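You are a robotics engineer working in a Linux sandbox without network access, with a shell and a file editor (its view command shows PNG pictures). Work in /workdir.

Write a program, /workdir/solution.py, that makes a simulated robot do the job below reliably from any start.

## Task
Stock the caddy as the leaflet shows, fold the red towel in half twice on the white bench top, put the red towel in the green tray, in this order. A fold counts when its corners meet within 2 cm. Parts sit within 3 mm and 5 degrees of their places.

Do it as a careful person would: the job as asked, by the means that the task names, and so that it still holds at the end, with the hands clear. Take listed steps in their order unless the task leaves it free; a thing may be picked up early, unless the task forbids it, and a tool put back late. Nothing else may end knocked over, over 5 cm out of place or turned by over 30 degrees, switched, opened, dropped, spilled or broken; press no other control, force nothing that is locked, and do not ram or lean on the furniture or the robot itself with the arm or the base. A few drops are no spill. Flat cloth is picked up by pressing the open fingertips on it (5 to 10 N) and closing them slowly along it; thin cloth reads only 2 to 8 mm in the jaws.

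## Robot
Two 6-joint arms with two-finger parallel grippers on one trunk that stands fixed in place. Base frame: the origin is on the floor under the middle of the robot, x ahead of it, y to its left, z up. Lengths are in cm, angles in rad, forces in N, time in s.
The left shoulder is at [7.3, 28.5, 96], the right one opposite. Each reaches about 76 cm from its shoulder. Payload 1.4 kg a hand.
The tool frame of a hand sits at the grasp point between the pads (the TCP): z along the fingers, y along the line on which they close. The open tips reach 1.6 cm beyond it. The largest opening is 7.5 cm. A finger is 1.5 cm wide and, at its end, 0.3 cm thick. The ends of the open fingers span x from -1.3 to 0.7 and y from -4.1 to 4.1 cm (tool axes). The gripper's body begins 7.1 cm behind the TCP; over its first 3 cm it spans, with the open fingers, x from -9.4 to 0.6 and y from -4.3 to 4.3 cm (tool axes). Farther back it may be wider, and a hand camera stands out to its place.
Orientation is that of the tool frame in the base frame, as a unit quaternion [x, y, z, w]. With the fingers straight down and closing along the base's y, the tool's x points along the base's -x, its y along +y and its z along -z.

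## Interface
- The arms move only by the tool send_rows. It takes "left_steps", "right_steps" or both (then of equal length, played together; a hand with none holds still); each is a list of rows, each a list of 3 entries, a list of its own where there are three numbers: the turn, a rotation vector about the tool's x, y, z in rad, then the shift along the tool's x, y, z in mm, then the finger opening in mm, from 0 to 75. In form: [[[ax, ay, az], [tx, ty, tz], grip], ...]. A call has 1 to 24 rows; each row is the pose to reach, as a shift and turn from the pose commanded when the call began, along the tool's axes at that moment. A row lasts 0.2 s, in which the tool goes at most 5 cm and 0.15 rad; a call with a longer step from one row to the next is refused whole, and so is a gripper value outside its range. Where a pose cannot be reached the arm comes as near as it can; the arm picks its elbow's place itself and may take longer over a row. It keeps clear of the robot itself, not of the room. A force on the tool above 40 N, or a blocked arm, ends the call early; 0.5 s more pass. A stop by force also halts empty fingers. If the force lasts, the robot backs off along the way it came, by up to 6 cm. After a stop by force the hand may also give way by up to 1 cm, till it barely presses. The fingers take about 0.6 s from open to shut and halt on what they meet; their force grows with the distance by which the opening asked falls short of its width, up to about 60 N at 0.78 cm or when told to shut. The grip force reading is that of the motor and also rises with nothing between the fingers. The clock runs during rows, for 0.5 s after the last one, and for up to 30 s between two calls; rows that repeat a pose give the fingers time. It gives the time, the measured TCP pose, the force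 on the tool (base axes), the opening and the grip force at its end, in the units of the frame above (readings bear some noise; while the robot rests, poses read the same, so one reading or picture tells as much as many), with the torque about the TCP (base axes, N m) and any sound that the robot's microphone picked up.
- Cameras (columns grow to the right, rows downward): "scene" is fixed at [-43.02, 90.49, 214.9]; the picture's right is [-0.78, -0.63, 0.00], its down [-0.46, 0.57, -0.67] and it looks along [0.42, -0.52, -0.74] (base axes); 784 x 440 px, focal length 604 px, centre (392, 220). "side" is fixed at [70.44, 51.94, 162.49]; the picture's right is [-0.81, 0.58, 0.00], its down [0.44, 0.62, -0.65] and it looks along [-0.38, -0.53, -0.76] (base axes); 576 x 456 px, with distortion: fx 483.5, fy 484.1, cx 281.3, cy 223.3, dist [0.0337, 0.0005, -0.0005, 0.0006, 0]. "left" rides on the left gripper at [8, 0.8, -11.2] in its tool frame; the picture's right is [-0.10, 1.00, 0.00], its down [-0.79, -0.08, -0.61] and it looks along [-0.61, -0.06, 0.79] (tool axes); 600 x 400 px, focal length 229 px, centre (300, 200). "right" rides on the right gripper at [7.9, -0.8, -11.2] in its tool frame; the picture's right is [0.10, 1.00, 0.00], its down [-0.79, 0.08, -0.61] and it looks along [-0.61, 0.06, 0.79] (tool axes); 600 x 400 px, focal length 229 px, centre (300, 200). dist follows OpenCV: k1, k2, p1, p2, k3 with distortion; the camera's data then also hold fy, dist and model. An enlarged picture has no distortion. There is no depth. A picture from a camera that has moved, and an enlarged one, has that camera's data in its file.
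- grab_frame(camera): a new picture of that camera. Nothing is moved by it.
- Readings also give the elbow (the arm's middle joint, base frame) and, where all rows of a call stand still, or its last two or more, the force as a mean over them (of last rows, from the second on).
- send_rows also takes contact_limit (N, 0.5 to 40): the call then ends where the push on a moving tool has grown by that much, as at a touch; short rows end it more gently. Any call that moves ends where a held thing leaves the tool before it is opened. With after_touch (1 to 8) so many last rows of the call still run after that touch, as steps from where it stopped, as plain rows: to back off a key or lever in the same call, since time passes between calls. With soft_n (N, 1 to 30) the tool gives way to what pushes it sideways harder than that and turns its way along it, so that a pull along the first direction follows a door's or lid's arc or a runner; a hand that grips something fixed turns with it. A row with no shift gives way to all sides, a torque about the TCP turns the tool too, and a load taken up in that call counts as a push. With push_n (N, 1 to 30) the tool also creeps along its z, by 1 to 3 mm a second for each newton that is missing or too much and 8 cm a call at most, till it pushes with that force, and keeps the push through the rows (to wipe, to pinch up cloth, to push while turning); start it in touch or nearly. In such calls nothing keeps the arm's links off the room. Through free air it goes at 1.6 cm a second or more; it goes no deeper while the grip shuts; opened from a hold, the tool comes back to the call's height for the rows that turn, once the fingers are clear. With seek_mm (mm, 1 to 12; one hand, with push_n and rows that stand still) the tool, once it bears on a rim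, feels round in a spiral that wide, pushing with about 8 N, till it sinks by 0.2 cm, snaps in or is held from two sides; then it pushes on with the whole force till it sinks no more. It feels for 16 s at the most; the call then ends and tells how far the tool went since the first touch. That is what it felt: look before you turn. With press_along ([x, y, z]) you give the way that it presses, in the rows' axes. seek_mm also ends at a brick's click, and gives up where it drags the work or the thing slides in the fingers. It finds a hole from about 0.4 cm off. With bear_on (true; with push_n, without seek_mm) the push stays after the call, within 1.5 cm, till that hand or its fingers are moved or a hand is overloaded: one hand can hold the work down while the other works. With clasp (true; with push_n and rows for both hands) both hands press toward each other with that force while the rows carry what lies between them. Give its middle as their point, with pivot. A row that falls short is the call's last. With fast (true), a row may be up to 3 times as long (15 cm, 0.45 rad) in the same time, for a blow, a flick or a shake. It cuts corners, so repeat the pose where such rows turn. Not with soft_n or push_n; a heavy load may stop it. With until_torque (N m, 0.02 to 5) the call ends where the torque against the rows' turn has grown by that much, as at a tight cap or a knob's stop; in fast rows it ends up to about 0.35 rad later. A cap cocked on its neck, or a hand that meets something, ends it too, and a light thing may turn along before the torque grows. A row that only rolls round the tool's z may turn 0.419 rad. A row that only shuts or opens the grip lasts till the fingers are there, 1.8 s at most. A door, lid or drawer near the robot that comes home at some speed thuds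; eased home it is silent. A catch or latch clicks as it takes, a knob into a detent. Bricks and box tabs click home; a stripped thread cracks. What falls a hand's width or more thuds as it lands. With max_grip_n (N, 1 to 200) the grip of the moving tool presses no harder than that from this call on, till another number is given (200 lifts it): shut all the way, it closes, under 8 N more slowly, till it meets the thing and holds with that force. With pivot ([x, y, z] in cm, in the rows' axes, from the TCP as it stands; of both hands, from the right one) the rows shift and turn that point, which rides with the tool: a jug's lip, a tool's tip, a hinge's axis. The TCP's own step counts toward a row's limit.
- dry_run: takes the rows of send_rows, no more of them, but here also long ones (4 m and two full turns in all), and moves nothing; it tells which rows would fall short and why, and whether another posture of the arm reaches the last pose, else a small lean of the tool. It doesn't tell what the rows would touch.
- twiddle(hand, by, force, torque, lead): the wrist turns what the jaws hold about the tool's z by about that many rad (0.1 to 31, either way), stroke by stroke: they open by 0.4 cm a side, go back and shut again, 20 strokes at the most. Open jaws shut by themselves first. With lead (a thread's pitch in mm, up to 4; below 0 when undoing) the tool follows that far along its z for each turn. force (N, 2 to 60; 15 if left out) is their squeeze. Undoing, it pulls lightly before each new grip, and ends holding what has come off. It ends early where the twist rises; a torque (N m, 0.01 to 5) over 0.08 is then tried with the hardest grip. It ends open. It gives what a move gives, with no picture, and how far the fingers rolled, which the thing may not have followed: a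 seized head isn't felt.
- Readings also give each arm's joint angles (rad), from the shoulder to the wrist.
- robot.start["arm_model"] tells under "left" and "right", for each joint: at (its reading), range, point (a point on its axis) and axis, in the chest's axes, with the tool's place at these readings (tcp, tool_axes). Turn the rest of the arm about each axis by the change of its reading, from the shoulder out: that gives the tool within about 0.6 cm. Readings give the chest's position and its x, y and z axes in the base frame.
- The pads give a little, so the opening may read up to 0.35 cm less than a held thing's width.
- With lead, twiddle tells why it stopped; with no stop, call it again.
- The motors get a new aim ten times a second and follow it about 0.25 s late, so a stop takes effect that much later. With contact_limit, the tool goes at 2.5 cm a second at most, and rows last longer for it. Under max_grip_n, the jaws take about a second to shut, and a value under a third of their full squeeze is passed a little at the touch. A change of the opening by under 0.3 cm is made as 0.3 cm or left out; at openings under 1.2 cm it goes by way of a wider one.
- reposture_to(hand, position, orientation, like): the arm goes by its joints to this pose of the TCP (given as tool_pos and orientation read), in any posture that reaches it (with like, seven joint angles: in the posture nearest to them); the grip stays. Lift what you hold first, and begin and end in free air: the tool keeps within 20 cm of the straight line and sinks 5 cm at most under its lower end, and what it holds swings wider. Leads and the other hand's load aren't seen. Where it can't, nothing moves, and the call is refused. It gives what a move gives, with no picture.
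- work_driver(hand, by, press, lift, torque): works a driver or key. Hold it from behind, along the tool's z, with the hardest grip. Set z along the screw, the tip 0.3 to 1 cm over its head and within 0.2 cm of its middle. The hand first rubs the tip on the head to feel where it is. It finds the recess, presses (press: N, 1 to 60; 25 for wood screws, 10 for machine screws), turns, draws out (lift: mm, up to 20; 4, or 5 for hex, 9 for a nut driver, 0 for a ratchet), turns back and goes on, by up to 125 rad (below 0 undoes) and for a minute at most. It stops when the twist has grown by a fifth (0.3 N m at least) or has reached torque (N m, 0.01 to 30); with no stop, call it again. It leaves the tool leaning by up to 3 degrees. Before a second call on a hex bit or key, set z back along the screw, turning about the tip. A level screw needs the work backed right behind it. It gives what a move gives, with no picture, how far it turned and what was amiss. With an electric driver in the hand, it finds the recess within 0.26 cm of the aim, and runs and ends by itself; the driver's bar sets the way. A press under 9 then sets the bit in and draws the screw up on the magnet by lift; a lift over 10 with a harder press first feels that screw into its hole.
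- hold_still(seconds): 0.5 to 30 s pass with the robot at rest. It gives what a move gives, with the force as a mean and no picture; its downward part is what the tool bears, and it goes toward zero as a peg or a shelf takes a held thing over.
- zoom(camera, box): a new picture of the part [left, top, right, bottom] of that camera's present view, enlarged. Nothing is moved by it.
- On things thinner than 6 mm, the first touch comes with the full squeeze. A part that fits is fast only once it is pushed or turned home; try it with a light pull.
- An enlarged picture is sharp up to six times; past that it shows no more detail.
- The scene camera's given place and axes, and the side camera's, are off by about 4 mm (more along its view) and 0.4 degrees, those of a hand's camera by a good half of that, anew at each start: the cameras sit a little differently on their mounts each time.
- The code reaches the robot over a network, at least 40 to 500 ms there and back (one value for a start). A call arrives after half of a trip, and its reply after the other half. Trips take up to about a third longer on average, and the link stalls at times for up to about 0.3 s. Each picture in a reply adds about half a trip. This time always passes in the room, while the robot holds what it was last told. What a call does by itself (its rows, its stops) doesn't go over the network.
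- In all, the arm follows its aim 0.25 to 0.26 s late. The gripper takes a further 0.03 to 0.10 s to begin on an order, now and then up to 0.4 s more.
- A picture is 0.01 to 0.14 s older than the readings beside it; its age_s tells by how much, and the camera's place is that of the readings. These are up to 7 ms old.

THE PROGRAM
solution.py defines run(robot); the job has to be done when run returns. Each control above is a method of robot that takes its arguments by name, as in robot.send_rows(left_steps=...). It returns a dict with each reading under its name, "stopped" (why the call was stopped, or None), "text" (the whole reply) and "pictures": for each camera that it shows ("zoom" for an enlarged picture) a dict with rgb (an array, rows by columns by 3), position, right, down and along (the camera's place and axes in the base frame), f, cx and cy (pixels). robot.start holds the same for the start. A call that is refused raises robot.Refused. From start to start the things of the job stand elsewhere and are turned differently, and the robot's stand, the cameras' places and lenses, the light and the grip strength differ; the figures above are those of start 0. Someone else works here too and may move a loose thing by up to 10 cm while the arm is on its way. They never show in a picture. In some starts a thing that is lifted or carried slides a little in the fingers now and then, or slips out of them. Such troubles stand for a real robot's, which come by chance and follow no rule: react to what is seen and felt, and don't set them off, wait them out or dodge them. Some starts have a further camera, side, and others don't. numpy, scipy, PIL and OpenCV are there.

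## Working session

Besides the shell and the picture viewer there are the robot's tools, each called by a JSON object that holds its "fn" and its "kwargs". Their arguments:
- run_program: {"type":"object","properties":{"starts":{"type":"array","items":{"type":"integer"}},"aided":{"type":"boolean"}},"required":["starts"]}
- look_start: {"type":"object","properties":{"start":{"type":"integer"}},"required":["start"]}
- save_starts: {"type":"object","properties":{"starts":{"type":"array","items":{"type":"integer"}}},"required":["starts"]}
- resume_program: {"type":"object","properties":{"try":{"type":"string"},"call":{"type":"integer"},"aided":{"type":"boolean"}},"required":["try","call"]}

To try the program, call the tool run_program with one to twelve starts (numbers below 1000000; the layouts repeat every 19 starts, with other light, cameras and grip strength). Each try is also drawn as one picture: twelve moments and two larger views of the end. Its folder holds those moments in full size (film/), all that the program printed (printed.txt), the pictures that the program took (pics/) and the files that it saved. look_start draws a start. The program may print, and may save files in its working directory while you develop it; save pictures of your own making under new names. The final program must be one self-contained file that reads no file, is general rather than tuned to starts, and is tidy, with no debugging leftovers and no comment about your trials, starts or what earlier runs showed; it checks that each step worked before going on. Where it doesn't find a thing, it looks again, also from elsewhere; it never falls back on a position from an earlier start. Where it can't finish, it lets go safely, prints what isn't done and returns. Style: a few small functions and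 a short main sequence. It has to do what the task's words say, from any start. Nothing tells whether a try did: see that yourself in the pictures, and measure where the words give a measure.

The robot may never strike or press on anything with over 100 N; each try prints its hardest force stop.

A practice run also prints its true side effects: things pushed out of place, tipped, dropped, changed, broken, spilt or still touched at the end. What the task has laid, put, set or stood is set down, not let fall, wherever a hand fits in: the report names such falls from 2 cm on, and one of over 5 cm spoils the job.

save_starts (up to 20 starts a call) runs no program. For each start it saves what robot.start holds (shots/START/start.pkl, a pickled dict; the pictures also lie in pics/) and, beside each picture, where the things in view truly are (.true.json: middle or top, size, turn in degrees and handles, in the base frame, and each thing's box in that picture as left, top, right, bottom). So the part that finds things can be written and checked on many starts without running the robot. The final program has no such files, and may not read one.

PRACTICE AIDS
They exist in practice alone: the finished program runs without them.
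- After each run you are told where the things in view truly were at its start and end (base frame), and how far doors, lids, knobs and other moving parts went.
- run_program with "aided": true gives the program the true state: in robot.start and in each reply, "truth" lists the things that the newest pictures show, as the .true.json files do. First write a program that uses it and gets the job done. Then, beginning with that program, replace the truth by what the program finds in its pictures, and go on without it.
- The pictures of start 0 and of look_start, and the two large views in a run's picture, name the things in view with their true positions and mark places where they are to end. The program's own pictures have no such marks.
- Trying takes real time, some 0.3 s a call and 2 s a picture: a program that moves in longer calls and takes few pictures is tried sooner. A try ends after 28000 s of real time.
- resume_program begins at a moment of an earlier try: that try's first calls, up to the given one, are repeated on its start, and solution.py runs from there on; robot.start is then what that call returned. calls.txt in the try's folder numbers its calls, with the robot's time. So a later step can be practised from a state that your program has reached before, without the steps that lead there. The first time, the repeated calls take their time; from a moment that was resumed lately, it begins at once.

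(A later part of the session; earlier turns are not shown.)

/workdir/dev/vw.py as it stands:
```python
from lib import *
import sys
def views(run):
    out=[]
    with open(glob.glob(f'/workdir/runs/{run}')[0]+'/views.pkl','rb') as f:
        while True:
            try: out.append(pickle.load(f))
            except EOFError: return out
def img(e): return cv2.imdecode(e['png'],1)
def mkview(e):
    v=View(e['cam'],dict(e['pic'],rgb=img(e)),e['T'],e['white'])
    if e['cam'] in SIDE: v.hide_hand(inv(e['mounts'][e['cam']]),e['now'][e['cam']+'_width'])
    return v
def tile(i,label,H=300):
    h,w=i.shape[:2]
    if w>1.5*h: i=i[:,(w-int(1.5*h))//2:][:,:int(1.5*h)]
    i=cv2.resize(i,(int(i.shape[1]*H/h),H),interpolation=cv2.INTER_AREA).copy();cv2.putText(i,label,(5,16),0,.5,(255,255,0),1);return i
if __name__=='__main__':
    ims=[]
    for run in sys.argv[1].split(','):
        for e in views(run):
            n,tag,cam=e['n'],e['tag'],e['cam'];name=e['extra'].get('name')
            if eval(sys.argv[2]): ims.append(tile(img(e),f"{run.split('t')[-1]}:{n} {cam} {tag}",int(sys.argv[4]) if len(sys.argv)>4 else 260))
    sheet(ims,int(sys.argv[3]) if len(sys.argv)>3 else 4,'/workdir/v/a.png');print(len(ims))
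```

```bash
cd /workdir/dev; python3 vw.py 011_start0,011_start14,011_start9,011_start4 "(tag in ('lift3b','hang3','fold2 held') and cam=='side') or (tag in ('fold1','fold2') and cam=='left')" 5 290; for s in 0 14 9 4; do grep -h "fold1 w\|over3\|lift3\|hang3\|fold2\|under4\|pinch4\|lift4\|hang5\|tray held" ../runs/011_start$s/log.txt | cut -c1-200; echo; done
```

```text
20
[434 524 p65] fold1 w 7.45 7.49 43.1 17.7 74.3 | 43.8 17.5 75.3 | 43.3 -24.0 74.6 | 42.4 -24.1 74.3 0.5 76.6 tips
[442 530 p66] over3 w 7.45 5.51 43.1 17.7 74.3 | 43.8 17.5 75.3 | 43.3 -24.0 74.6 | 42.4 -24.1 74.3 0.5 76.6 tips
[454 556 p66] lift3a w 7.45 0.61 41.2 16.9 74.3 | 41.9 16.8 75.3 | 41.4 -23.2 74.7 | 40.8 -23.2 74.3 0.47 78.1 tips [30.5 -2.7 76.6]
[462 571 p67] over3b w 5.43 0.61 41.2 16.9 74.3 | 41.9 16.8 75.3 | 41.4 -23.2 74.7 | 40.8 -23.2 74.3 0.47 78.1 tips [30.5 -2.7 76.6]
[469 592 p68] lift3b w 0.76 0.61 42.3 15.5 74.3 | 43.2 14.8 75.2 | 43.1 -21.0 74.7 | 42.1 -21.9 74.5 0.44 78.6 tips [41.4 -2.6 75.6] [30.5 -2.7 76.6]
[476 614 p71] hang3 w 0.72 0.61 42.0 -1.8 77.3 | 43.2 -0.7 79.2 | 46.9 -4.7 80.6 | 44.5 -3.7 77.6 0.08 99.6 tips [41.2 -2.3 97. ] [30.1 -2.6 96.9]
[483 636 p72] fold2 held w 0.72 0.61 42.9 9.7 74.8 | 43.9 8.3 75.8 | 47.7 3.2 74.7 | 44.6 9.1 74.3 0.28 78.7 tips [41.7 -9.8 75.8] [30.4 -9.9 75.6]
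[503 681 p75] fold2 w 7.49 7.49 42.2 10.6 74.8 | 43.3 9.2 75.8 | 47.4 4.4 74.8 | 44.0 10.0 74.3 0.3 76.6 tips
[513 700 p76] under4 w 6.0 7.49 42.1 10.1 74.8 | 43.2 8.8 76.0 | 47.4 4.4 74.7 | 43.9 9.7 74.3 0.3 76.7 tips
[516 724 p77] pinch4 w 0.72 7.49 41.4 8.2 75.0 | 43.3 7.1 77.1 | 47.6 3.9 74.7 | 43.3 8.8 74.3 0.27 78.0 tips [37.8  5.4 74.7]
[521 764 p78] lift4 w 0.65 7.49 41.2 -4.7 99.3 | 42.9 -6.2 102.2 | 31.9 -2.5 79.0 | 38.3 -2.2 97.1 0.11 102.2 tips [37.3 -7.4 98.3]
[526 807 p79] hang5 w 0.65 7.49 49.8 36.1 100.0 | 51.6 39.0 102.9 | 50.3 27.1 80.7 | 47.7 33.0 97.7 0.1 103.7 tips [ 52.3  32.7 100.2]
[531 861 p80] tray held w 0.65 7.49 30.1 36.2 75.3 | 30.5 38.9 77.9 | 44.8 27.2 74.7 | 36.1 32.8 74.8 0.25 79.3 tips [32.2 32.6 76.3]

[503 584 p72] fold1 w 7.45 7.46 46.6 26.9 74.3 | 47.4 26.6 75.2 | 47.6 -15.0 74.7 | 46.9 -14.9 74.3 0.5 76.6 tips
[512 592 p73] over3 w 7.45 6.47 46.6 26.9 74.3 | 47.4 26.6 75.2 | 47.6 -15.0 74.7 | 46.9 -14.9 74.3 0.5 76.6 tips
[522 615 p73] lift3a w 7.45 0.64 45.0 26.2 74.3 | 45.7 25.9 75.4 | 45.4 -13.9 74.8 | 44.9 -13.7 74.3 0.46 78.9 tips [34.6  6.3 77. ]
[527 630 p74] over3b w 6.46 0.64 45.0 26.2 74.3 | 45.7 25.9 75.4 | 45.4 -13.9 74.8 | 44.9 -13.7 74.3 0.46 78.8 tips [34.6  6.3 77. ]
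[538 664 p75] lift3b w 0.86 0.64 46.5 23.9 74.3 | 47.3 23.0 75.3 | 46.7 -11.6 74.7 | 46.1 -12.0 74.4 0.42 79.7 tips [45.4  6.2 76.4] [34.7  6.1 76.8]
[544 693 p78] hang3 w 0.84 0.64 47.4 7.5 78.8 | 48.5 8.5 81.0 | 50.3 4.2 80.5 | 48.2 4.7 79.0 0.08 100.7 tips [45.1  6.8 97.3] [34.4  6.7 97.2]
[552 741 p79] fold2 held w 0.84 0.64 48.2 11.2 74.7 | 49.4 9.5 76.1 | 51.3 5.9 74.7 | 49.0 10.2 74.3 0.26 79.6 tips [45.4 -7.  75.9] [34.3 -7.1 75.6]
[566 819 p82] fold2 w 7.45 7.5 47.4 12.6 74.7 | 48.8 11.0 76.1 | 51.0 7.5 74.7 | 48.4 11.6 74.3 0.29 77.0 tips
[576 831 p83] under4 w 6.97 7.5 47.4 12.6 74.7 | 48.8 11.0 76.1 | 51.0 7.5 74.7 | 48.4 11.6 74.3 0.29 77.0 tips
[579 853 p84] pinch4 w 0.86 7.5 47.3 7.9 75.2 | 48.1 8.7 79.0 | 50.8 7.4 74.7 | 46.8 9.4 74.3 0.26 79.0 tips [44.5  6.5 75. ]
[584 895 p85] lift4 w 0.83 7.5 46.7 -5.5 98.3 | 46.6 -5.8 102.1 | 49.1 -1.7 75.7 | 46.4 -3.8 97.4 0.13 102.1 tips [44.2 -6.9 97.2]
[590 934 p86] hang5 w 0.82 7.5 59.1 47.8 100.9 | 58.5 48.9 104.8 | 58.0 51.7 79.7 | 57.6 47.7 100.0 0.13 104.8 tips [ 60.8  44.9 100.9]
[595 977 p87] tray held w 0.8 7.5 39.8 46.9 75.9 | 39.2 48.5 79.6 | 52.2 50.8 74.7 | 38.3 46.5 74.7 0.23 79.6 tips [41.5 44.3 75.9]

[464 547 p67] fold1 w 7.48 7.48 47.4 26.6 74.3 | 48.2 26.9 75.3 | 47.6 -15.0 74.7 | 47.1 -15.0 74.3 0.51 75.9 tips
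[472 552 p68] over3 w 5.47 7.48 47.4 26.6 74.3 | 48.2 26.9 75.3 | 47.6 -15.0 74.7 | 47.1 -15.0 74.3 0.51 75.9 tips
[483 578 p68] lift3a w 0.74 7.48 49.8 22.9 74.3 | 50.6 23.0 75.3 | 49.8 -12.0 74.3 | 48.5 -13.1 74.5 0.45 79.1 tips [46.1  5.3 77.3]
[488 592 p69] over3b w 0.74 5.47 49.8 22.9 74.3 | 50.6 23.0 75.3 | 49.8 -12.0 74.3 | 48.5 -13.1 74.5 0.45 79.1 tips [46.1  5.3 77.2]
[498 624 p70] lift3b w 0.74 0.8 49.1 22.5 74.3 | 49.8 22.7 75.4 | 48.3 -11.6 74.3 | 46.9 -12.6 74.5 0.42 79.6 tips [46.1  5.3 77.1] [35.2  5.2 76.4]
[502 638 p73] hang3 w 0.73 0.78 45.6 5.4 77.6 | 45.9 6.7 77.9 | 49.4 1.7 81.3 | 45.8 3.4 77.9 0.09 100.0 tips [45.2  5.2 97.4] [34.8  5.2 96.9]
[511 667 p74] fold2 held w 0.73 0.78 44.8 -8.4 74.3 | 45.0 -6.6 74.3 | 48.5 -6.5 74.3 | 45.1 -9.2 75.6 0.26 79.2 tips [45.9 11.  75.7] [35.1 10.9 76.1]
[530 723 p77] fold2 w 7.5 7.5 44.8 -8.5 74.3 | 45.0 -6.7 74.3 | 48.4 -6.7 74.3 | 45.1 -9.3 75.5 0.28 77.3 tips
[538 735 p78] under4 w 5.5 7.5 44.8 -8.5 74.3 | 45.0 -6.7 74.3 | 48.4 -6.7 74.3 | 45.1 -9.3 75.5 0.28 77.3 tips
[546 799 p79] pinch4 w 0.63 7.5 45.5 -8.6 74.4 | 45.7 -6.9 74.3 | 47.0 -7.0 74.6 | 43.1 -8.5 75.2 0.26 77.5 tips [40.6 -6.1 75.8]
[551 837 p80] lift4 w 0.62 7.5 46.1 -8.7 74.5 | 46.2 -7.0 74.3 | 44.2 6.7 96.9 | 41.5 4.6 98.4 0.22 102.3 tips [ 40.2   6.6 101. ]
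[555 863 p81] hang5 w 0.52 7.5 59.2 18.7 74.5 | 59.7 20.2 74.3 | 63.1 35.2 99.8 | 61.3 38.1 98.2 0.28 102.9 tips [ 61.2  40.9 100.4]
[561 902 p82] tray held w 0.52 7.5 59.9 19.4 74.9 | 60.2 20.8 74.3 | 42.3 35.1 74.7 | 40.2 38.1 74.7 0.34 80.4 tips [41.4 41.4 76.1]

[583 737 p84] fold1 w 7.5 7.5 43.3 21.9 74.3 | 43.8 21.5 75.2 | 43.4 -20.0 74.6 | 42.7 -19.8 74.3 0.5 76.4 tips
[591 752 p85] over3 w 6.51 7.5 43.3 21.9 74.3 | 43.8 21.5 75.2 | 43.4 -20.0 74.6 | 42.7 -19.8 74.3 0.5 76.4 tips
[600 829 p85] lift3a w 0.76 7.5 44.6 19.8 74.3 | 45.1 19.1 75.3 | 45.2 -17.1 74.7 | 44.6 -17.0 74.3 0.44 78.9 tips [42.1  0.5 77.2]
[605 878 p86] over3b w 0.76 6.51 44.6 19.8 74.3 | 45.1 19.0 75.3 | 45.2 -17.1 74.7 | 44.6 -17.0 74.3 0.44 78.8 tips [42.1  0.5 77.2]
[612 945 p87] lift3b w 0.71 0.71 44.0 19.1 74.3 | 44.5 18.4 75.3 | 44.1 -16.9 74.7 | 43.5 -16.7 74.3 0.41 80.4 tips [42.1  0.5 77.2] [30.6  0.8 76. ]
[616 992 p90] hang3 w 0.69 0.69 40.8 2.1 75.7 | 41.6 3.2 77.4 | 43.7 -2.8 80.3 | 42.1 0.3 78.6 0.09 100.4 tips [41.1  0.4 96.9] [30.5  0.2 96.4]
[624 1057 p91] fold2 held w 0.69 0.69 39.5 -10.7 74.3 | 40.5 -9.0 74.3 | 43.3 -7.3 75.4 | 41.5 -8.3 75.6 0.25 80.0 tips [41.4  9.9 75.6] [30.6 10.  75.9]
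[634 1097 p94] fold2 w 7.5 7.5 39.2 -10.6 74.3 | 40.3 -8.9 74.3 | 43.1 -7.3 75.4 | 41.2 -8.3 75.6 0.27 78.4 tips
[646 1127 p95] under4 w 6.0 7.5 39.1 -9.8 74.3 | 40.2 -8.2 74.3 | 43.1 -6.8 75.4 | 41.2 -7.7 75.6 0.27 78.1 tips
[656 1168 p96] pinch4 w 0.76 7.5 38.0 -8.0 74.7 | 40.3 -8.5 74.3 | 42.9 -7.1 75.9 | 40.9 -7.7 76.4 0.27 78.1 tips [35.8 -6.3 74.9]
[661 1196 p97] lift4 w 0.39 7.5 38.3 5.8 98.9 | 32.8 8.3 75.3 | 41.2 13.6 77.3 | 39.3 10.5 98.2 0.1 99.1 tips [35.6  6.9 98.3]
[665 1218 p98] hang5 w 0.28 7.5 54.6 32.9 99.8 | 55.9 32.8 77.5 | 48.0 21.0 74.3 | 58.6 18.2 74.3 0.26 101.1 tips [ 56.3  35.6 100.4]
[670 1244 p99] tray held w 0.28 7.5 34.8 33.4 74.8 | 52.6 32.9 75.4 | 48.0 21.0 74.3 | 58.7 18.3 74.3 0.34 81.5 tips [35.7 36.  76.1]
```

View /workdir/v/a.png

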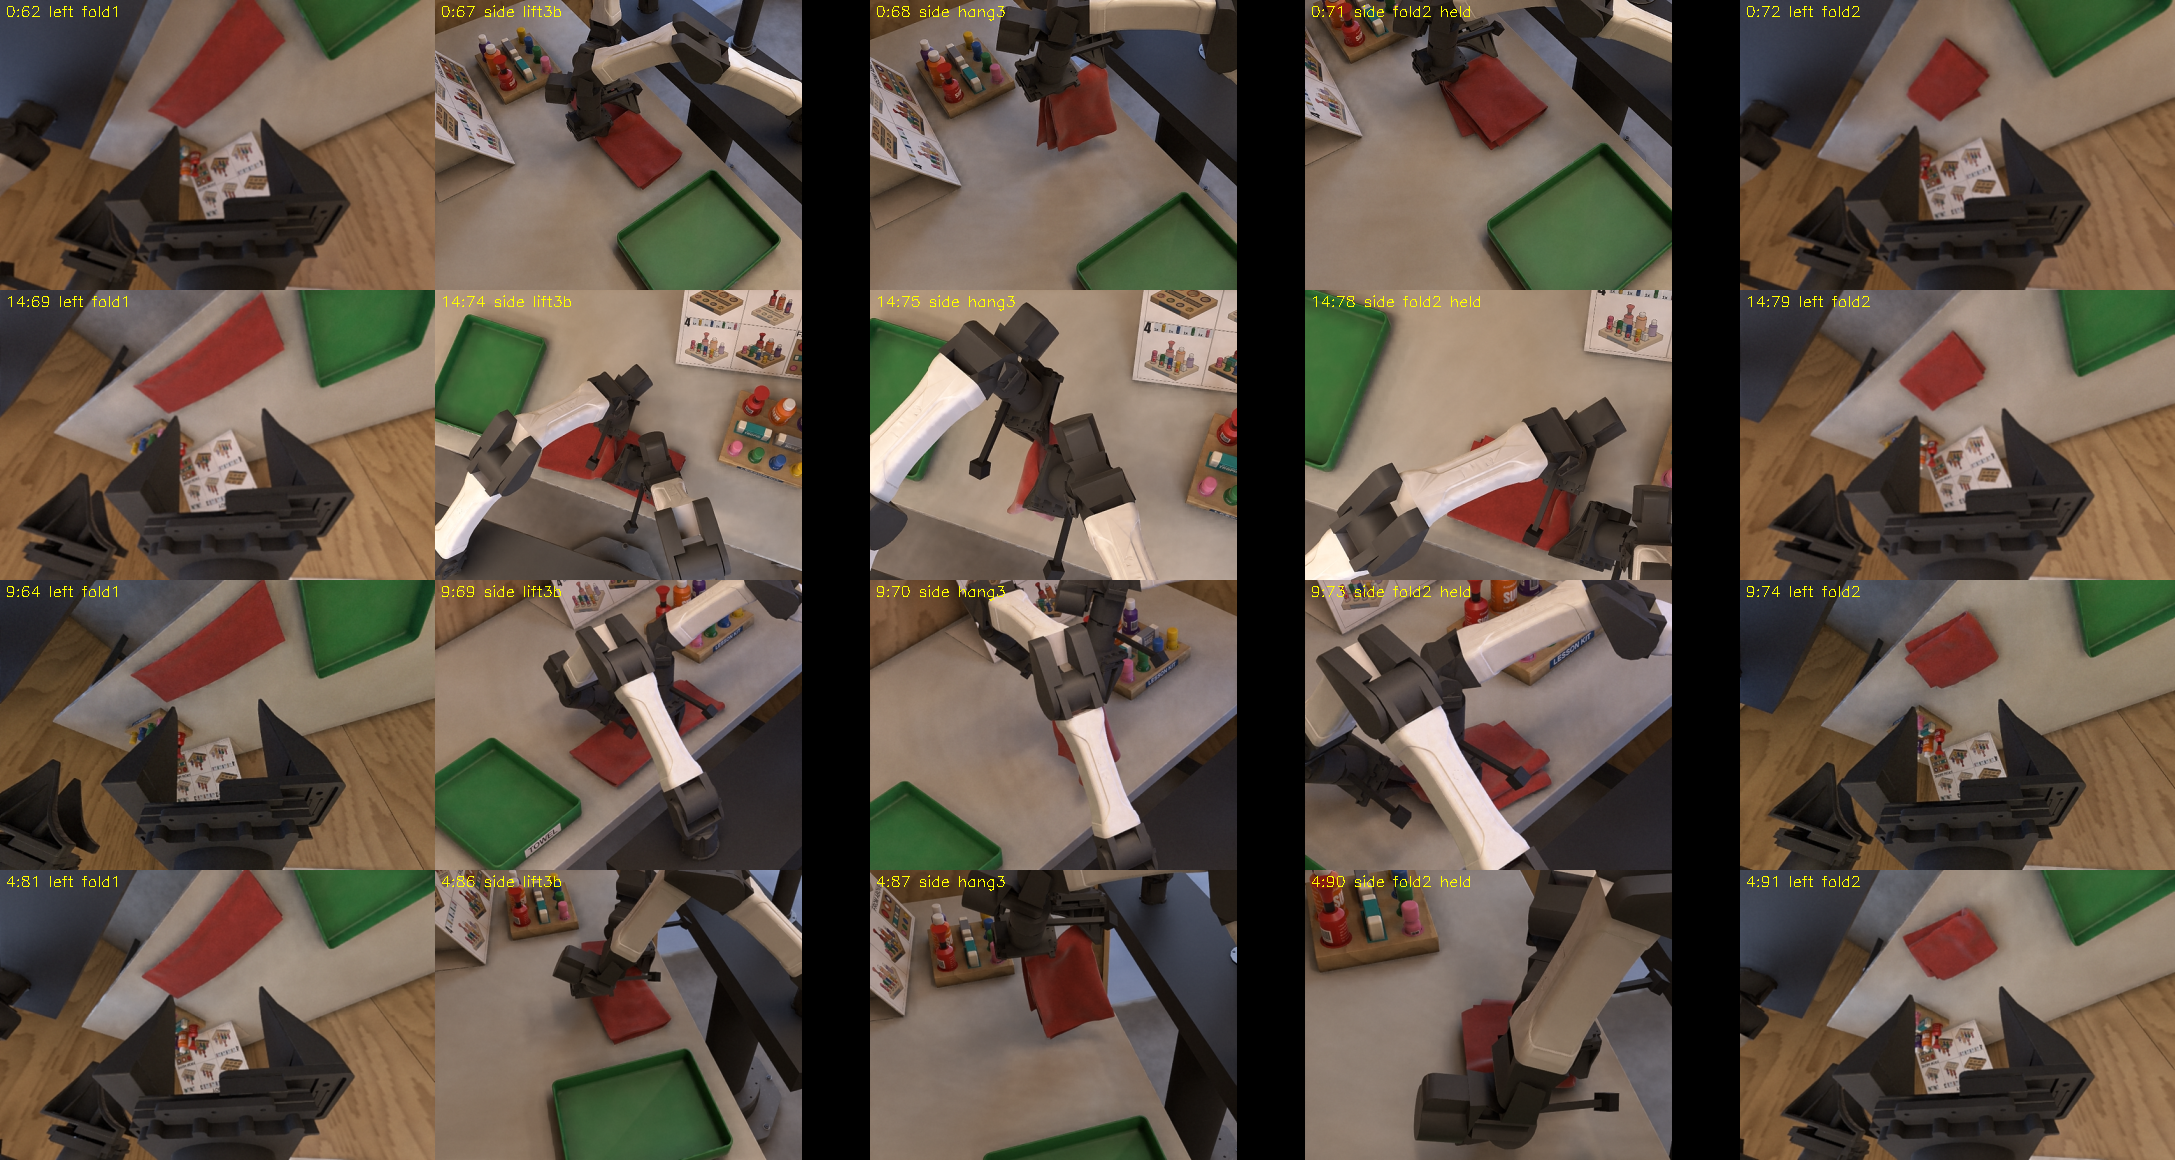

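```bash
cd /workdir/dev; python3 vw.py 011_start0,011_start14,011_start7,011_start2 "(tag in ('lift4','hang5','tray held') and cam=='side') or (tag in ('pinch4','end') and cam=='left')" 5 290
```

```text
20
```

View /workdir/v/a.png

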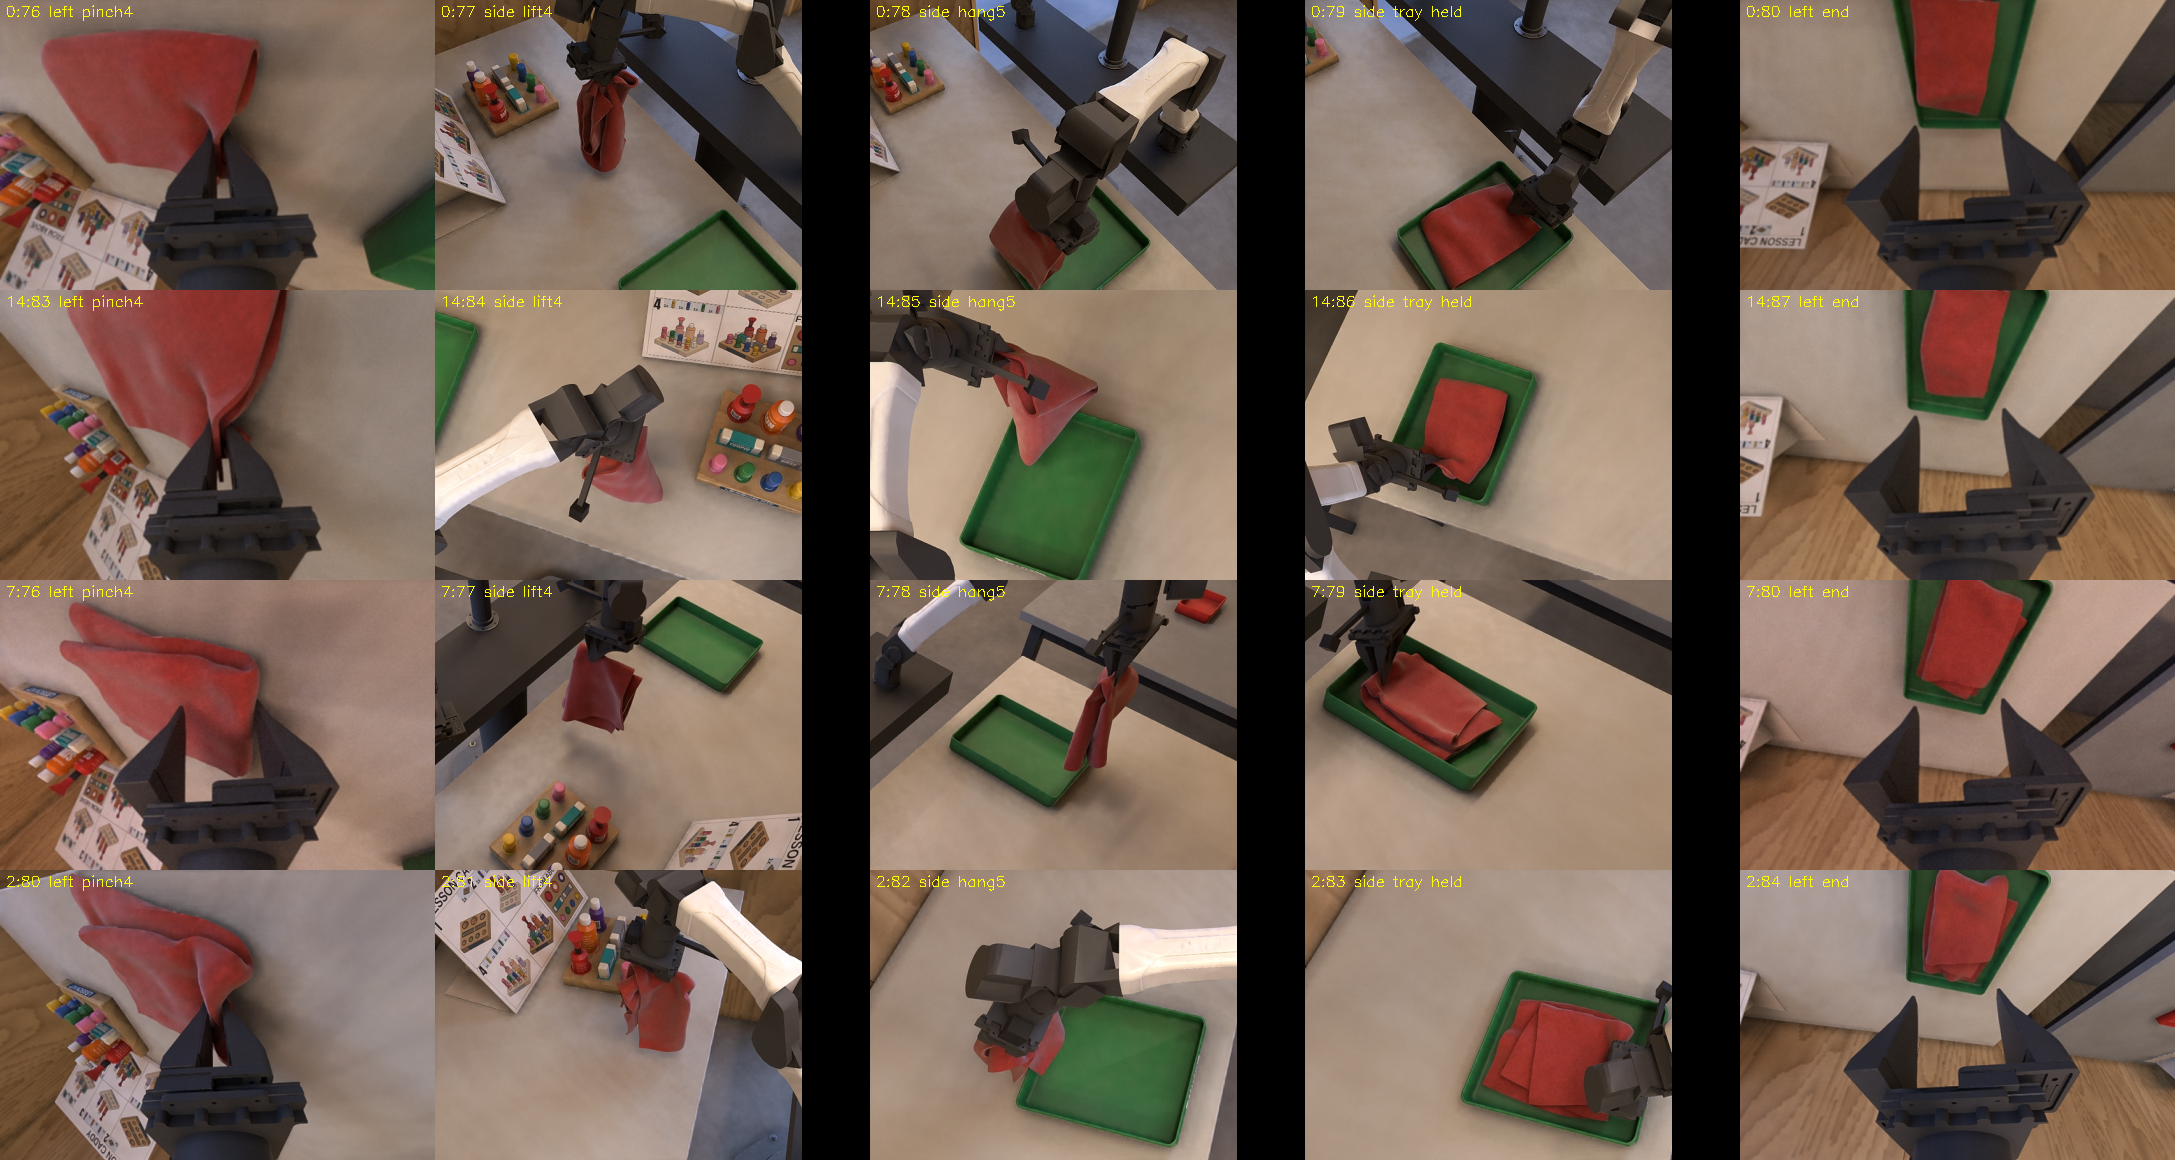

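```bash
cd /workdir/dev; python3 vw.py 011_start18,011_start8,011_start2,011_start12,011_start7,011_start6 "(tag in ('hang1',) and cam=='side') or (tag in ('over left','over right')) or (tag=='flat1' and cam=='left')" 4 270; for s in 18 8 2 12 7 6; do grep -h "start w\|pinched\|hang1\|laid1" ../runs/011_start$s/log.txt | cut -c1-200; echo; done
```

```text
24
[417 416 p58] start w 7.5 7.5 22.3 8.9 74.3 | 36.8 13.8 74.3 | 48.6 10.3 76.9 | 27.3 -5.4 74.3 0.34 79.9 tips
[439 449 p59] pinched left w 0.38 7.5 23.9 9.3 76.2 | 36.8 13.7 74.3 | 48.6 10.3 76.8 | 27.7 -7.2 74.3 0.35 79.7 tips [23.5  9.4 76.4]
[441 455 p59] NOTE left  ached as far as the arm can: row 8 (row 8: the arm would meet the robot's body; short by 0.1 cm and 0.052 rad) pinched left
[456 499 p60] pinched right w 0.35 0.33 23.2 8.5 77.0 | 36.8 13.8 74.3 | 48.3 9.9 77.4 | 25.9 -1.2 76.8 0.29 81.4 tips [23.   8.8 77. ] [26.8 -0.4 76.1]
[458 505 p60] NOTE left  proached as far as the arm can: row 6 (row 6: the arm would meet the other arm; short by 0.5 cm and 0.017 rad) pinched right
[464 522 p61] hang1 w 0.35 0.3 35.0 13.2 105.2 | 41.3 14.9 80.1 | 39.5 5.0 83.4 | 34.0 -2.4 105.7 0.14 111.4 tips [ 35.   13.3 105.2] [ 35.   -1.5 105.2]
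[470 536 p61] NOTE left  proached as far as the arm can: row 10 (row 10: the arm would meet the other arm; short by 0.6 cm and 0.0 rad) hang1
[470 536 p61] laid1 w 0.35 0.2 42.4 13.8 91.2 | 55.1 16.2 74.8 | 49.0 5.3 74.6 | 40.8 -2.9 91.4 0.18 96.4 tips [42.3 14.1 91.2] [41.5 -1.9 90.7]
[473 539 p61] NOTE left  approached as far as the arm can: row 1 (row 1: the arm would meet the other arm; short by 0.9 cm and 0.0 rad) laid1

[505 569 p81] start w 7.5 7.5 37.3 -3.5 74.3 | 51.5 0.4 74.3 | 63.8 -1.9 76.3 | 43.8 -19.6 74.3 0.34 79.6 tips
[519 587 p82] pinched left w 0.36 7.5 37.5 -3.1 76.0 | 51.5 0.6 74.4 | 63.7 -2.1 76.6 | 42.8 -18.0 74.3 0.33 80.1 tips [38.1 -3.1 75.6]
[533 620 p83] pinched right w 0.29 0.34 37.6 -3.4 77.4 | 51.4 0.7 74.4 | 64.1 -4.5 77.1 | 40.3 -14.7 75.5 0.3 81.0 tips [38.3 -3.7 77.1] [ 41.9 -13.8  76. ]
[535 629 p83] NOTE left  proached as far as the arm can: row 9 (row 9: the arm would meet the other arm; short by 0.5 cm and 0.035 rad) pinched right
[546 657 p84] hang1 w 0.25 0.34 35.2 14.5 105.4 | 35.4 17.1 78.5 | 32.6 -16.8 80.6 | 34.6 -13.5 104.1 0.18 106.2 tips [ 35.9  13.9 105.1] [ 35.9 -12.5 105.3]
[555 679 p84] laid1 w 0.25 0.32 27.5 14.4 75.2 | 51.0 14.6 74.6 | 53.9 -20.5 74.3 | 26.5 -14.2 74.1 0.72 77.1 tips [27.8 13.9 74.8] [ 27.5 -12.6  74.9]

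[502 482 p59] start w 7.5 7.5 46.7 23.8 74.3 | 59.8 18.3 74.3 | 68.2 6.7 76.8 | 40.9 3.6 74.3 0.37 79.5 tips
[519 504 p60] pinched left w 0.37 7.5 46.6 23.8 76.6 | 59.8 18.3 74.3 | 68.2 6.7 76.8 | 40.9 3.6 74.3 0.37 79.3 tips [47.2 23.1 75.8]
[544 560 p61] pinched right w 0.35 0.24 46.8 23.3 78.2 | 59.8 18.3 74.3 | 67.5 5.1 76.9 | 40.9 3.2 76.9 0.36 79.4 tips [47.7 23.1 77.5] [42.1  4.3 76. ]
[554 583 p62] hang1 w 0.35 0.24 45.5 30.4 105.9 | 49.5 33.6 82.3 | 46.5 -7.0 77.7 | 45.2 -9.3 106.0 0.12 107.3 tips [ 46.4  29.7 105.4] [ 46.6  -8.  105.5]
[563 601 p62] laid1 w 0.35 0.24 37.9 30.6 75.5 | 61.8 34.5 74.7 | 65.8 -6.9 74.3 | 37.0 -8.9 75.9 0.87 77.0 tips [38.3 30.1 74.5] [38.1 -7.7 74.9]

[466 477 p68] start w 7.5 7.45 37.0 19.7 74.3 | 50.4 14.5 74.5 | 58.7 3.3 76.4 | 31.5 0.0 74.3 0.37 79.7 tips
[478 494 p69] pinched left w 0.67 7.45 36.5 20.4 76.5 | 50.2 14.7 74.6 | 58.6 3.3 76.5 | 31.5 0.2 74.3 0.36 79.7 tips [37.4 19.3 76. ]
[497 541 p70] pinched right w 0.61 0.36 36.6 18.9 77.9 | 50.1 15.0 74.5 | 58.1 2.2 76.9 | 31.6 -0.5 76.1 0.36 79.9 tips [38.1 19.  77.3] [32.9  0.7 75.7]
[506 564 p71] hang1 w 0.51 0.3 39.6 26.2 105.4 | 42.9 28.4 82.7 | 42.1 -8.2 76.6 | 39.8 -13.8 105.0 0.12 107.7 tips [ 41.2  25.1 105.3] [ 41.2 -12.7 104.7]
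[515 583 p71] laid1 w 0.51 0.3 33.0 26.3 75.6 | 57.4 30.5 74.8 | 61.2 -11.1 74.3 | 32.2 -13.4 75.5 0.89 76.9 tips [34.  25.5 75.1] [ 33.2 -12.2  74.8]

[404 414 p55] start w 7.5 7.45 25.8 10.1 74.3 | 39.9 13.4 74.3 | 52.2 10.9 76.9 | 33.0 -8.0 74.3 0.35 79.5 tips
[421 435 p56] pinched left w 0.4 7.45 26.1 9.7 77.0 | 39.6 13.5 74.3 | 52.2 10.9 77.0 | 32.8 -7.6 74.3 0.34 80.8 tips [26.5  9.8 76.2]
[441 495 p57] pinched right w 0.34 0.29 26.1 10.2 77.6 | 39.6 13.6 74.5 | 52.9 8.8 77.2 | 29.9 -3.0 76.5 0.31 82.2 tips [26.9 10.  77. ] [30.9 -2.1 75.8]
[452 522 p58] hang1 w 0.3 0.29 34.2 24.9 105.8 | 44.1 25.0 85.1 | 35.9 -8.0 77.5 | 33.8 -14.1 105.5 0.11 109.1 tips [ 34.9  24.7 105.2] [ 35.  -13.1 105.2]
[461 542 p58] laid1 w 0.3 0.29 25.0 25.2 75.3 | 50.0 30.5 74.8 | 52.8 -11.3 74.3 | 24.1 -14.3 75.6 0.89 76.7 tips [25.2 25.2 74.5] [ 24.8 -13.2  74.9]

[273 307 p77] start w 7.51 7.51 31.1 12.7 74.3 | 45.3 14.1 74.3 | 56.9 9.7 76.4 | 34.7 -5.6 74.3 0.34 80.1 tips
[291 331 p78] pinched left w 0.43 7.51 30.6 12.5 76.9 | 45.2 14.2 74.3 | 56.8 9.7 76.4 | 34.7 -5.8 74.3 0.33 79.9 tips [31.5 12.4 76.1]
[304 357 p79] pinched right w 0.38 0.32 31.5 12.8 78.2 | 45.2 14.2 74.3 | 57.3 8.0 76.5 | 34.0 -5.5 75.7 0.33 80.0 tips [32.5 12.6 77.4] [35.2 -4.5 75.9]
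[313 376 p80] hang1 w 0.38 0.3 34.1 25.1 106.0 | 36.7 25.8 79.0 | 39.1 -12.2 79.3 | 34.0 -13.8 104.7 0.17 106.0 tips [ 34.9  24.5 105.1] [ 35.2 -12.8 105. ]
[321 392 p80] laid1 w 0.38 0.3 24.7 24.7 76.0 | 53.6 26.2 74.6 | 52.3 -15.2 76.2 | 24.2 -13.9 75.2 0.91 76.7 tips [24.8 24.6 74.8] [ 25.  -12.9  74.9]
```

View /workdir/v/a.png

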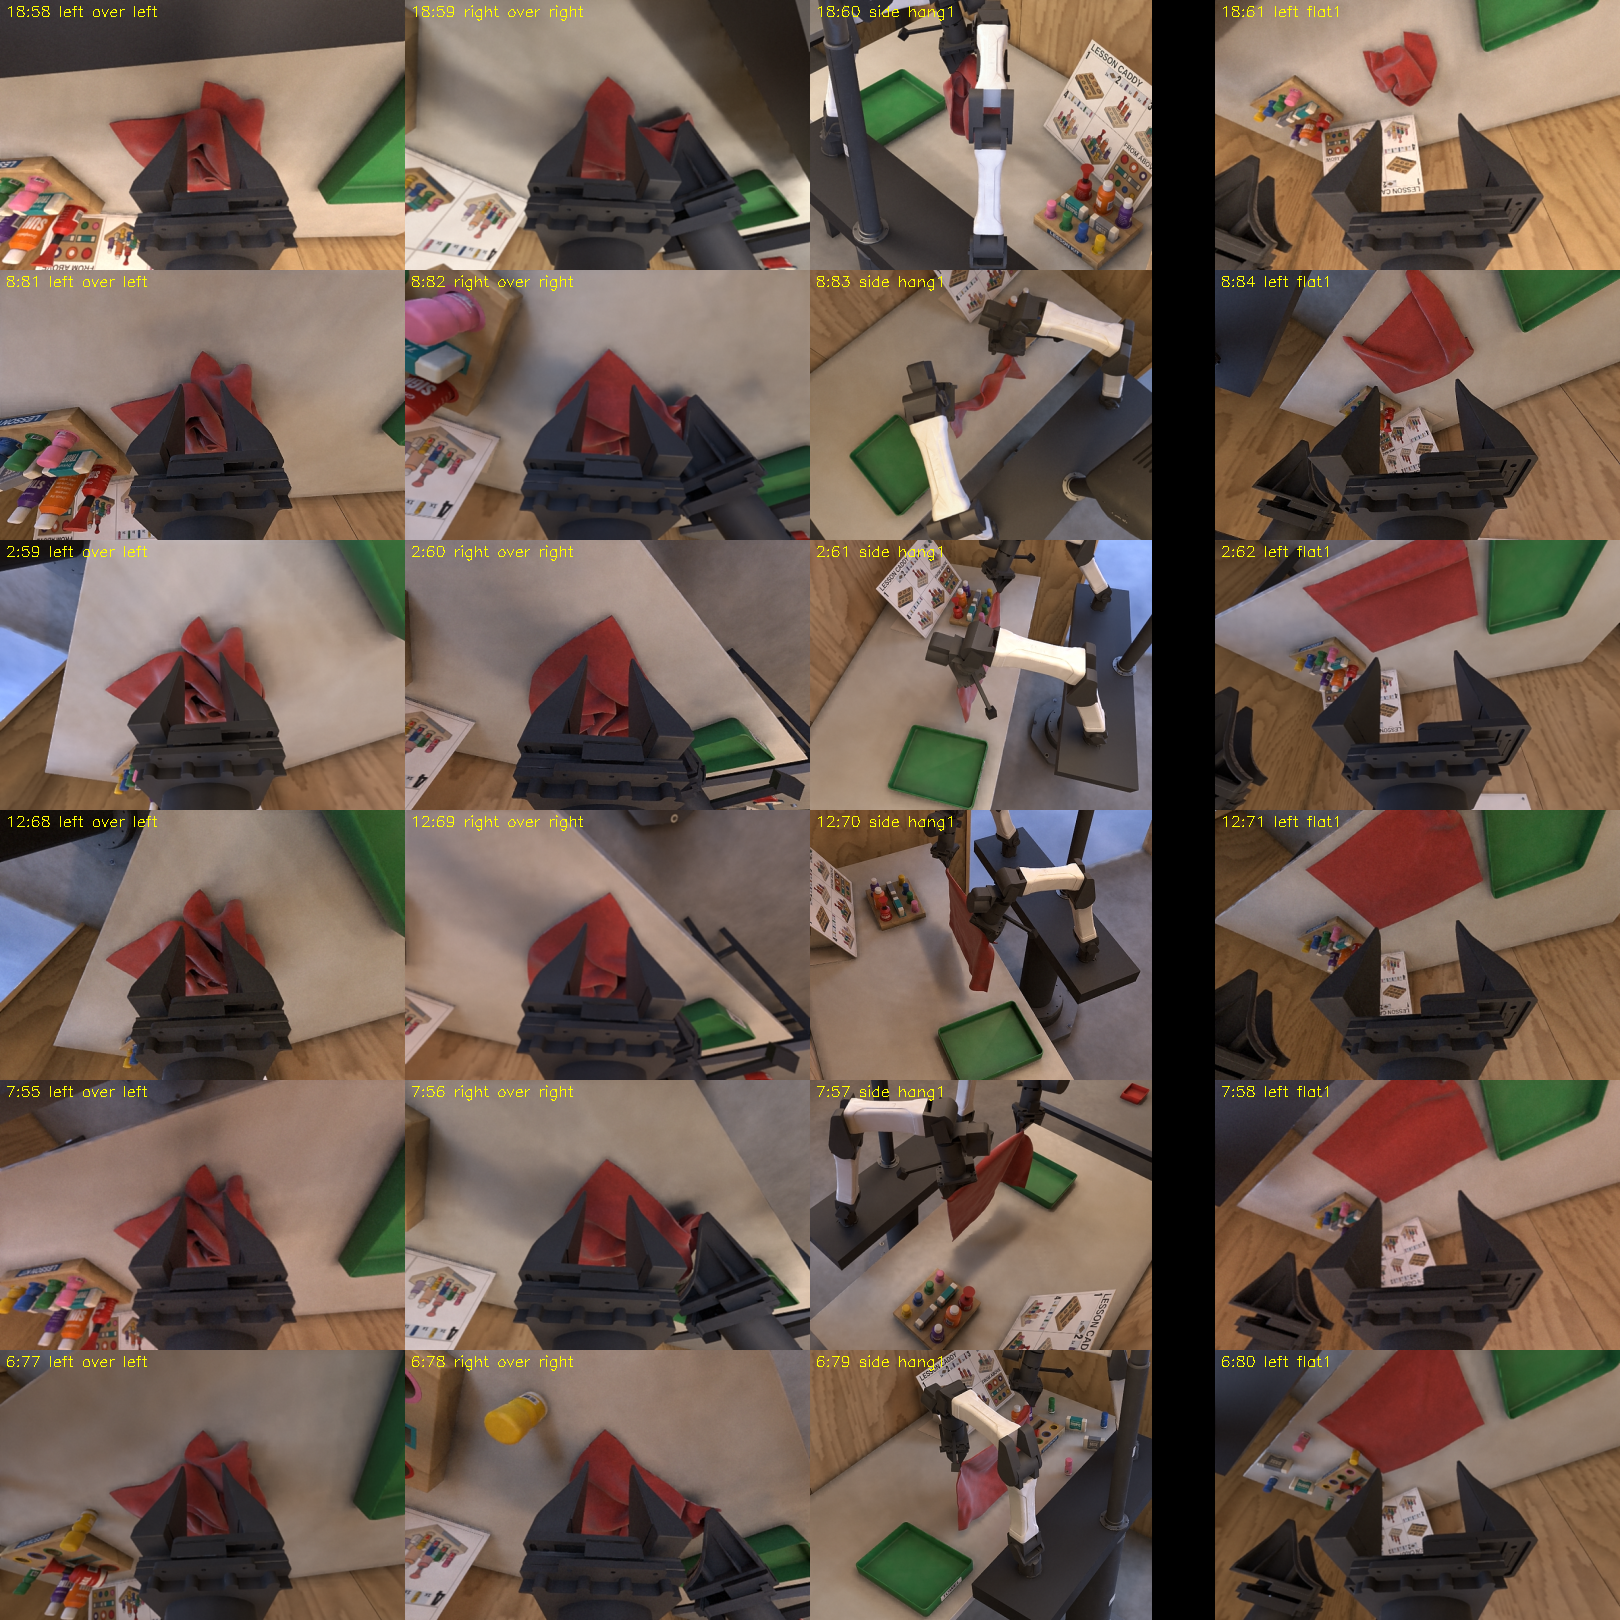

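```bash
cd /workdir/dev; python3 vw.py 007_start5,007_start12,007_start2,007_start6 "tag in ('over4','under4','pinch4')" 5 260; for s in 5 12 2 6; do grep -h -A9 "F2 " ../runs/007_start$s/log.txt | cut -c1-220; echo; done; grep -n "" ../runs/011_start8/calls.txt | awk -F'[ :]' '1' | sed -n '1,3p'; grep -n "53[3-9]\.\|54[0-6]\." ../runs/011_start8/calls.txt | cut -c1-200 | head -20
```

```text
20
[446 911 p85] F2 [[-0.6, 1.9, -0.3], [0.6, 2.0, -0.7], [1.0, 0.8, -0.8], [-0.9, -4.7, 1.8]]
[452 916 p86] over4 w 6.96 7.44 30.8 4.1 74.7 | 32.0 4.2 74.3 | 32.4 3.0 74.2 | 30.6 -2.5 76.8 0.24 78.6 tips
[454 917 p86] STOP stopped in row 6 (left hand): the force on the tool passed its limit at 40 N (the readings are from after the 
[454 918 p88] under4 w 6.96 7.44 30.8 4.1 74.7 | 32.0 4.2 74.3 | 32.4 3.0 74.2 | 30.6 -2.5 76.8 0.24 78.6 tips
[457 922 p90] pinch4 w 0.0 7.44 30.8 4.1 74.7 | 32.0 4.2 74.3 | 32.4 3.0 74.2 | 30.6 -2.5 76.8 0.24 78.6 tips [36.7 19.6 74.7]
[462 926 p92] lift4 w 0.0 7.44 30.8 4.1 74.7 | 32.0 4.2 74.3 | 32.4 3.0 74.2 | 30.6 -2.5 76.8 0.24 78.6 tips [37.7  6.8 98. ]
[466 930 p93] hang5 w 0.0 7.44 30.8 4.1 74.7 | 32.0 4.2 74.3 | 32.4 3.0 74.2 | 30.6 -2.5 76.8 0.24 78.6 tips [56.5 42.7 98. ]
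[471 935 p94] tray held w 0.0 7.44 30.8 4.1 74.7 | 32.0 4.2 74.3 | 32.4 3.0 74.2 | 30.6 -2.5 76.8 0.24 78.6 tips [36.7 42.9 76. ]
[479 948 p97] end w 7.52 7.44 30.8 4.1 74.7 | 32.0 4.2 74.3 | 32.4 3.0 74.2 | 30.6 -2.5 76.8 0.24 78.6 tips
[479 948 p97] END [[-0.6, 1.9, -0.3], [0.6, 2.0, -0.7], [1.0, 0.8, -0.8], [-0.9, -4.7, 1.8]] tray [43.85 42.91]

[322 797 p61] F2 [[0.9, 0.1, 0.1], [1.8, 1.7, -0.0], [0.4, -0.8, -0.0], [-3.2, -0.9, 0.1]]
[329 803 p62] over4 w 6.99 7.47 54.7 1.7 74.4 | 55.6 3.3 74.3 | 54.2 0.8 74.3 | 50.6 0.7 74.4 0.18 79.6 tips
[331 806 p64] under4 w 6.99 7.47 54.7 1.7 74.4 | 55.6 3.3 74.3 | 54.2 0.8 74.3 | 50.6 0.7 74.4 0.18 79.6 tips
[334 811 p66] pinch4 w 0.0 7.47 54.7 1.7 74.4 | 55.6 3.3 74.3 | 54.2 0.8 74.3 | 50.6 0.7 74.4 0.18 79.6 tips [41.5 15.6 74.5]
[340 817 p68] lift4 w 0.0 7.35 54.7 1.7 74.4 | 55.6 3.3 74.3 | 54.2 0.8 74.3 | 50.6 0.7 74.4 0.18 79.6 tips [44.4  8.  96.5]
[344 822 p69] hang5 w 0.0 7.47 54.7 1.7 74.4 | 55.6 3.3 74.3 | 54.2 0.8 74.3 | 50.6 0.7 74.4 0.18 79.6 tips [58.2 38.2 93.9]
[350 828 p70] tray held w 0.0 7.47 54.7 1.7 74.4 | 55.6 3.3 74.3 | 54.2 0.8 74.3 | 50.6 0.7 74.4 0.18 79.6 tips [42.  43.3 75.7]
[358 841 p73] end w 7.5 7.47 54.7 1.7 74.4 | 55.6 3.3 74.3 | 54.2 0.8 74.3 | 50.6 0.7 74.4 0.18 79.6 tips
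[358 841 p73] END [[0.9, 0.1, 0.1], [1.8, 1.7, -0.0], [0.4, -0.8, -0.0], [-3.2, -0.9, 0.1]] tray [49.11 43.23]

[568 1030 p85] F2 [[0.0, 1.4, 0.1], [1.5, 0.6, -0.1], [1.8, -1.7, -0.1], [-3.4, -0.2, -0.1]]
[578 1038 p85] STOP stopped in row 3 (left hand): the force on the tool passed its limit at 40 N (the readings are from after the 
[578 1040 p86] over4 w 7.0 7.48 64.0 31.0 74.5 | 65.5 30.2 74.3 | 65.8 27.9 74.3 | 60.6 29.4 74.3 0.28 77.0 tips
[580 1047 p88] under4 w 7.02 7.48 64.0 31.0 74.5 | 65.5 30.2 74.3 | 65.8 27.9 74.3 | 60.6 29.4 74.3 0.28 77.0 tips
[583 1050 p88] STOP stopped in row 3 (left hand): the force on the tool passed its limit at 40 N (the readings are from after the 
[583 1056 p90] pinch4 w 5.63 7.48 64.0 31.0 74.5 | 65.5 30.2 74.3 | 65.8 27.9 74.3 | 60.6 29.4 74.3 0.27 77.0 tips
[589 1083 p92] lift4 w 0.86 7.48 61.8 29.5 84.2 | 60.7 28.7 81.3 | 61.2 27.8 80.2 | 58.9 31.3 83.9 0.09 103.5 tips [59.9 21.9 98.2]
[593 1100 p93] hang5 w 0.84 7.48 66.5 54.4 84.3 | 66.2 53.0 81.0 | 67.1 52.6 80.0 | 61.3 51.3 83.3 0.11 103.3 tips [67.  47.8 97.9]
[599 1129 p94] tray held w 0.84 7.48 66.4 55.0 75.5 | 68.3 55.0 74.7 | 67.8 53.8 74.7 | 56.5 52.4 74.8 0.25 78.9 tips [48.6 48.2 76.3]
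[609 1152 p97] end w 7.46 7.48 66.5 55.0 75.5 | 68.3 55.0 74.7 | 67.8 53.8 74.7 | 56.5 52.3 74.8 0.26 77.8 tips

[348 760 p91] F2 [[-0.7, 3.8, -0.3], [1.3, -1.3, -0.3], [-0.6, -1.4, -0.3], [-0.1, -1.0, 1.1]]
[354 768 p92] over4 w 6.99 7.51 30.1 6.0 74.3 | 32.1 0.9 74.3 | 30.2 0.8 74.3 | 30.7 1.2 75.7 0.28 77.5 tips
[355 775 p94] under4 w 6.99 7.51 30.2 5.2 74.3 | 32.2 0.2 74.3 | 30.3 0.0 74.3 | 30.8 0.5 75.7 0.27 77.5 tips
[359 793 p96] pinch4 w 1.08 7.51 30.0 5.8 74.3 | 31.9 0.7 74.3 | 30.0 0.6 74.3 | 30.5 1.3 75.6 0.23 79.1 tips [35.7 17.4 74.6]
[363 824 p98] lift4 w 1.05 7.51 28.4 2.0 84.7 | 30.5 0.7 80.0 | 29.7 0.5 80.5 | 31.6 -1.5 81.1 0.08 100.2 tips [36.7  3.8 95.6]
[368 869 p99] hang5 w 1.03 7.51 51.5 37.4 85.1 | 53.1 41.1 81.2 | 53.2 40.3 81.5 | 55.2 41.0 82.9 0.09 104.7 tips [51.7 43.  98.6]
[373 926 p100] tray held w 1.03 7.51 43.0 32.6 74.7 | 48.1 34.7 74.7 | 49.3 35.1 74.9 | 49.0 36.8 76.6 0.23 80.0 tips [33.1 43.  76. ]
[387 960 p103] end w 7.51 7.51 43.1 32.6 74.7 | 48.3 34.6 74.7 | 49.5 35.0 74.9 | 49.2 36.7 76.6 0.27 77.8 tips
[387 960 p103] END [[-4.4, -2.1, -0.5], [0.8, -0.1, -0.5], [2.0, 0.3, -0.3], [1.7, 2.0, 1.4]] tray [39.78 42.84]

1:1 0.1 s zoom
2:2 3.8 s send_rows
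3:3 4.0 s zoom
387:387 535.3 s send_rows
388:388 539.2 s send_rows
389:389 540.2 s send_rows
390:390 541.1 s send_rows
391:391 542.0 s send_rows
392:392 542.9 s send_rows
393:393 543.9 s send_rows
394:394 544.8 s send_rows
395:395 545.7 s send_rows
396:396 545.9 s zoom
```

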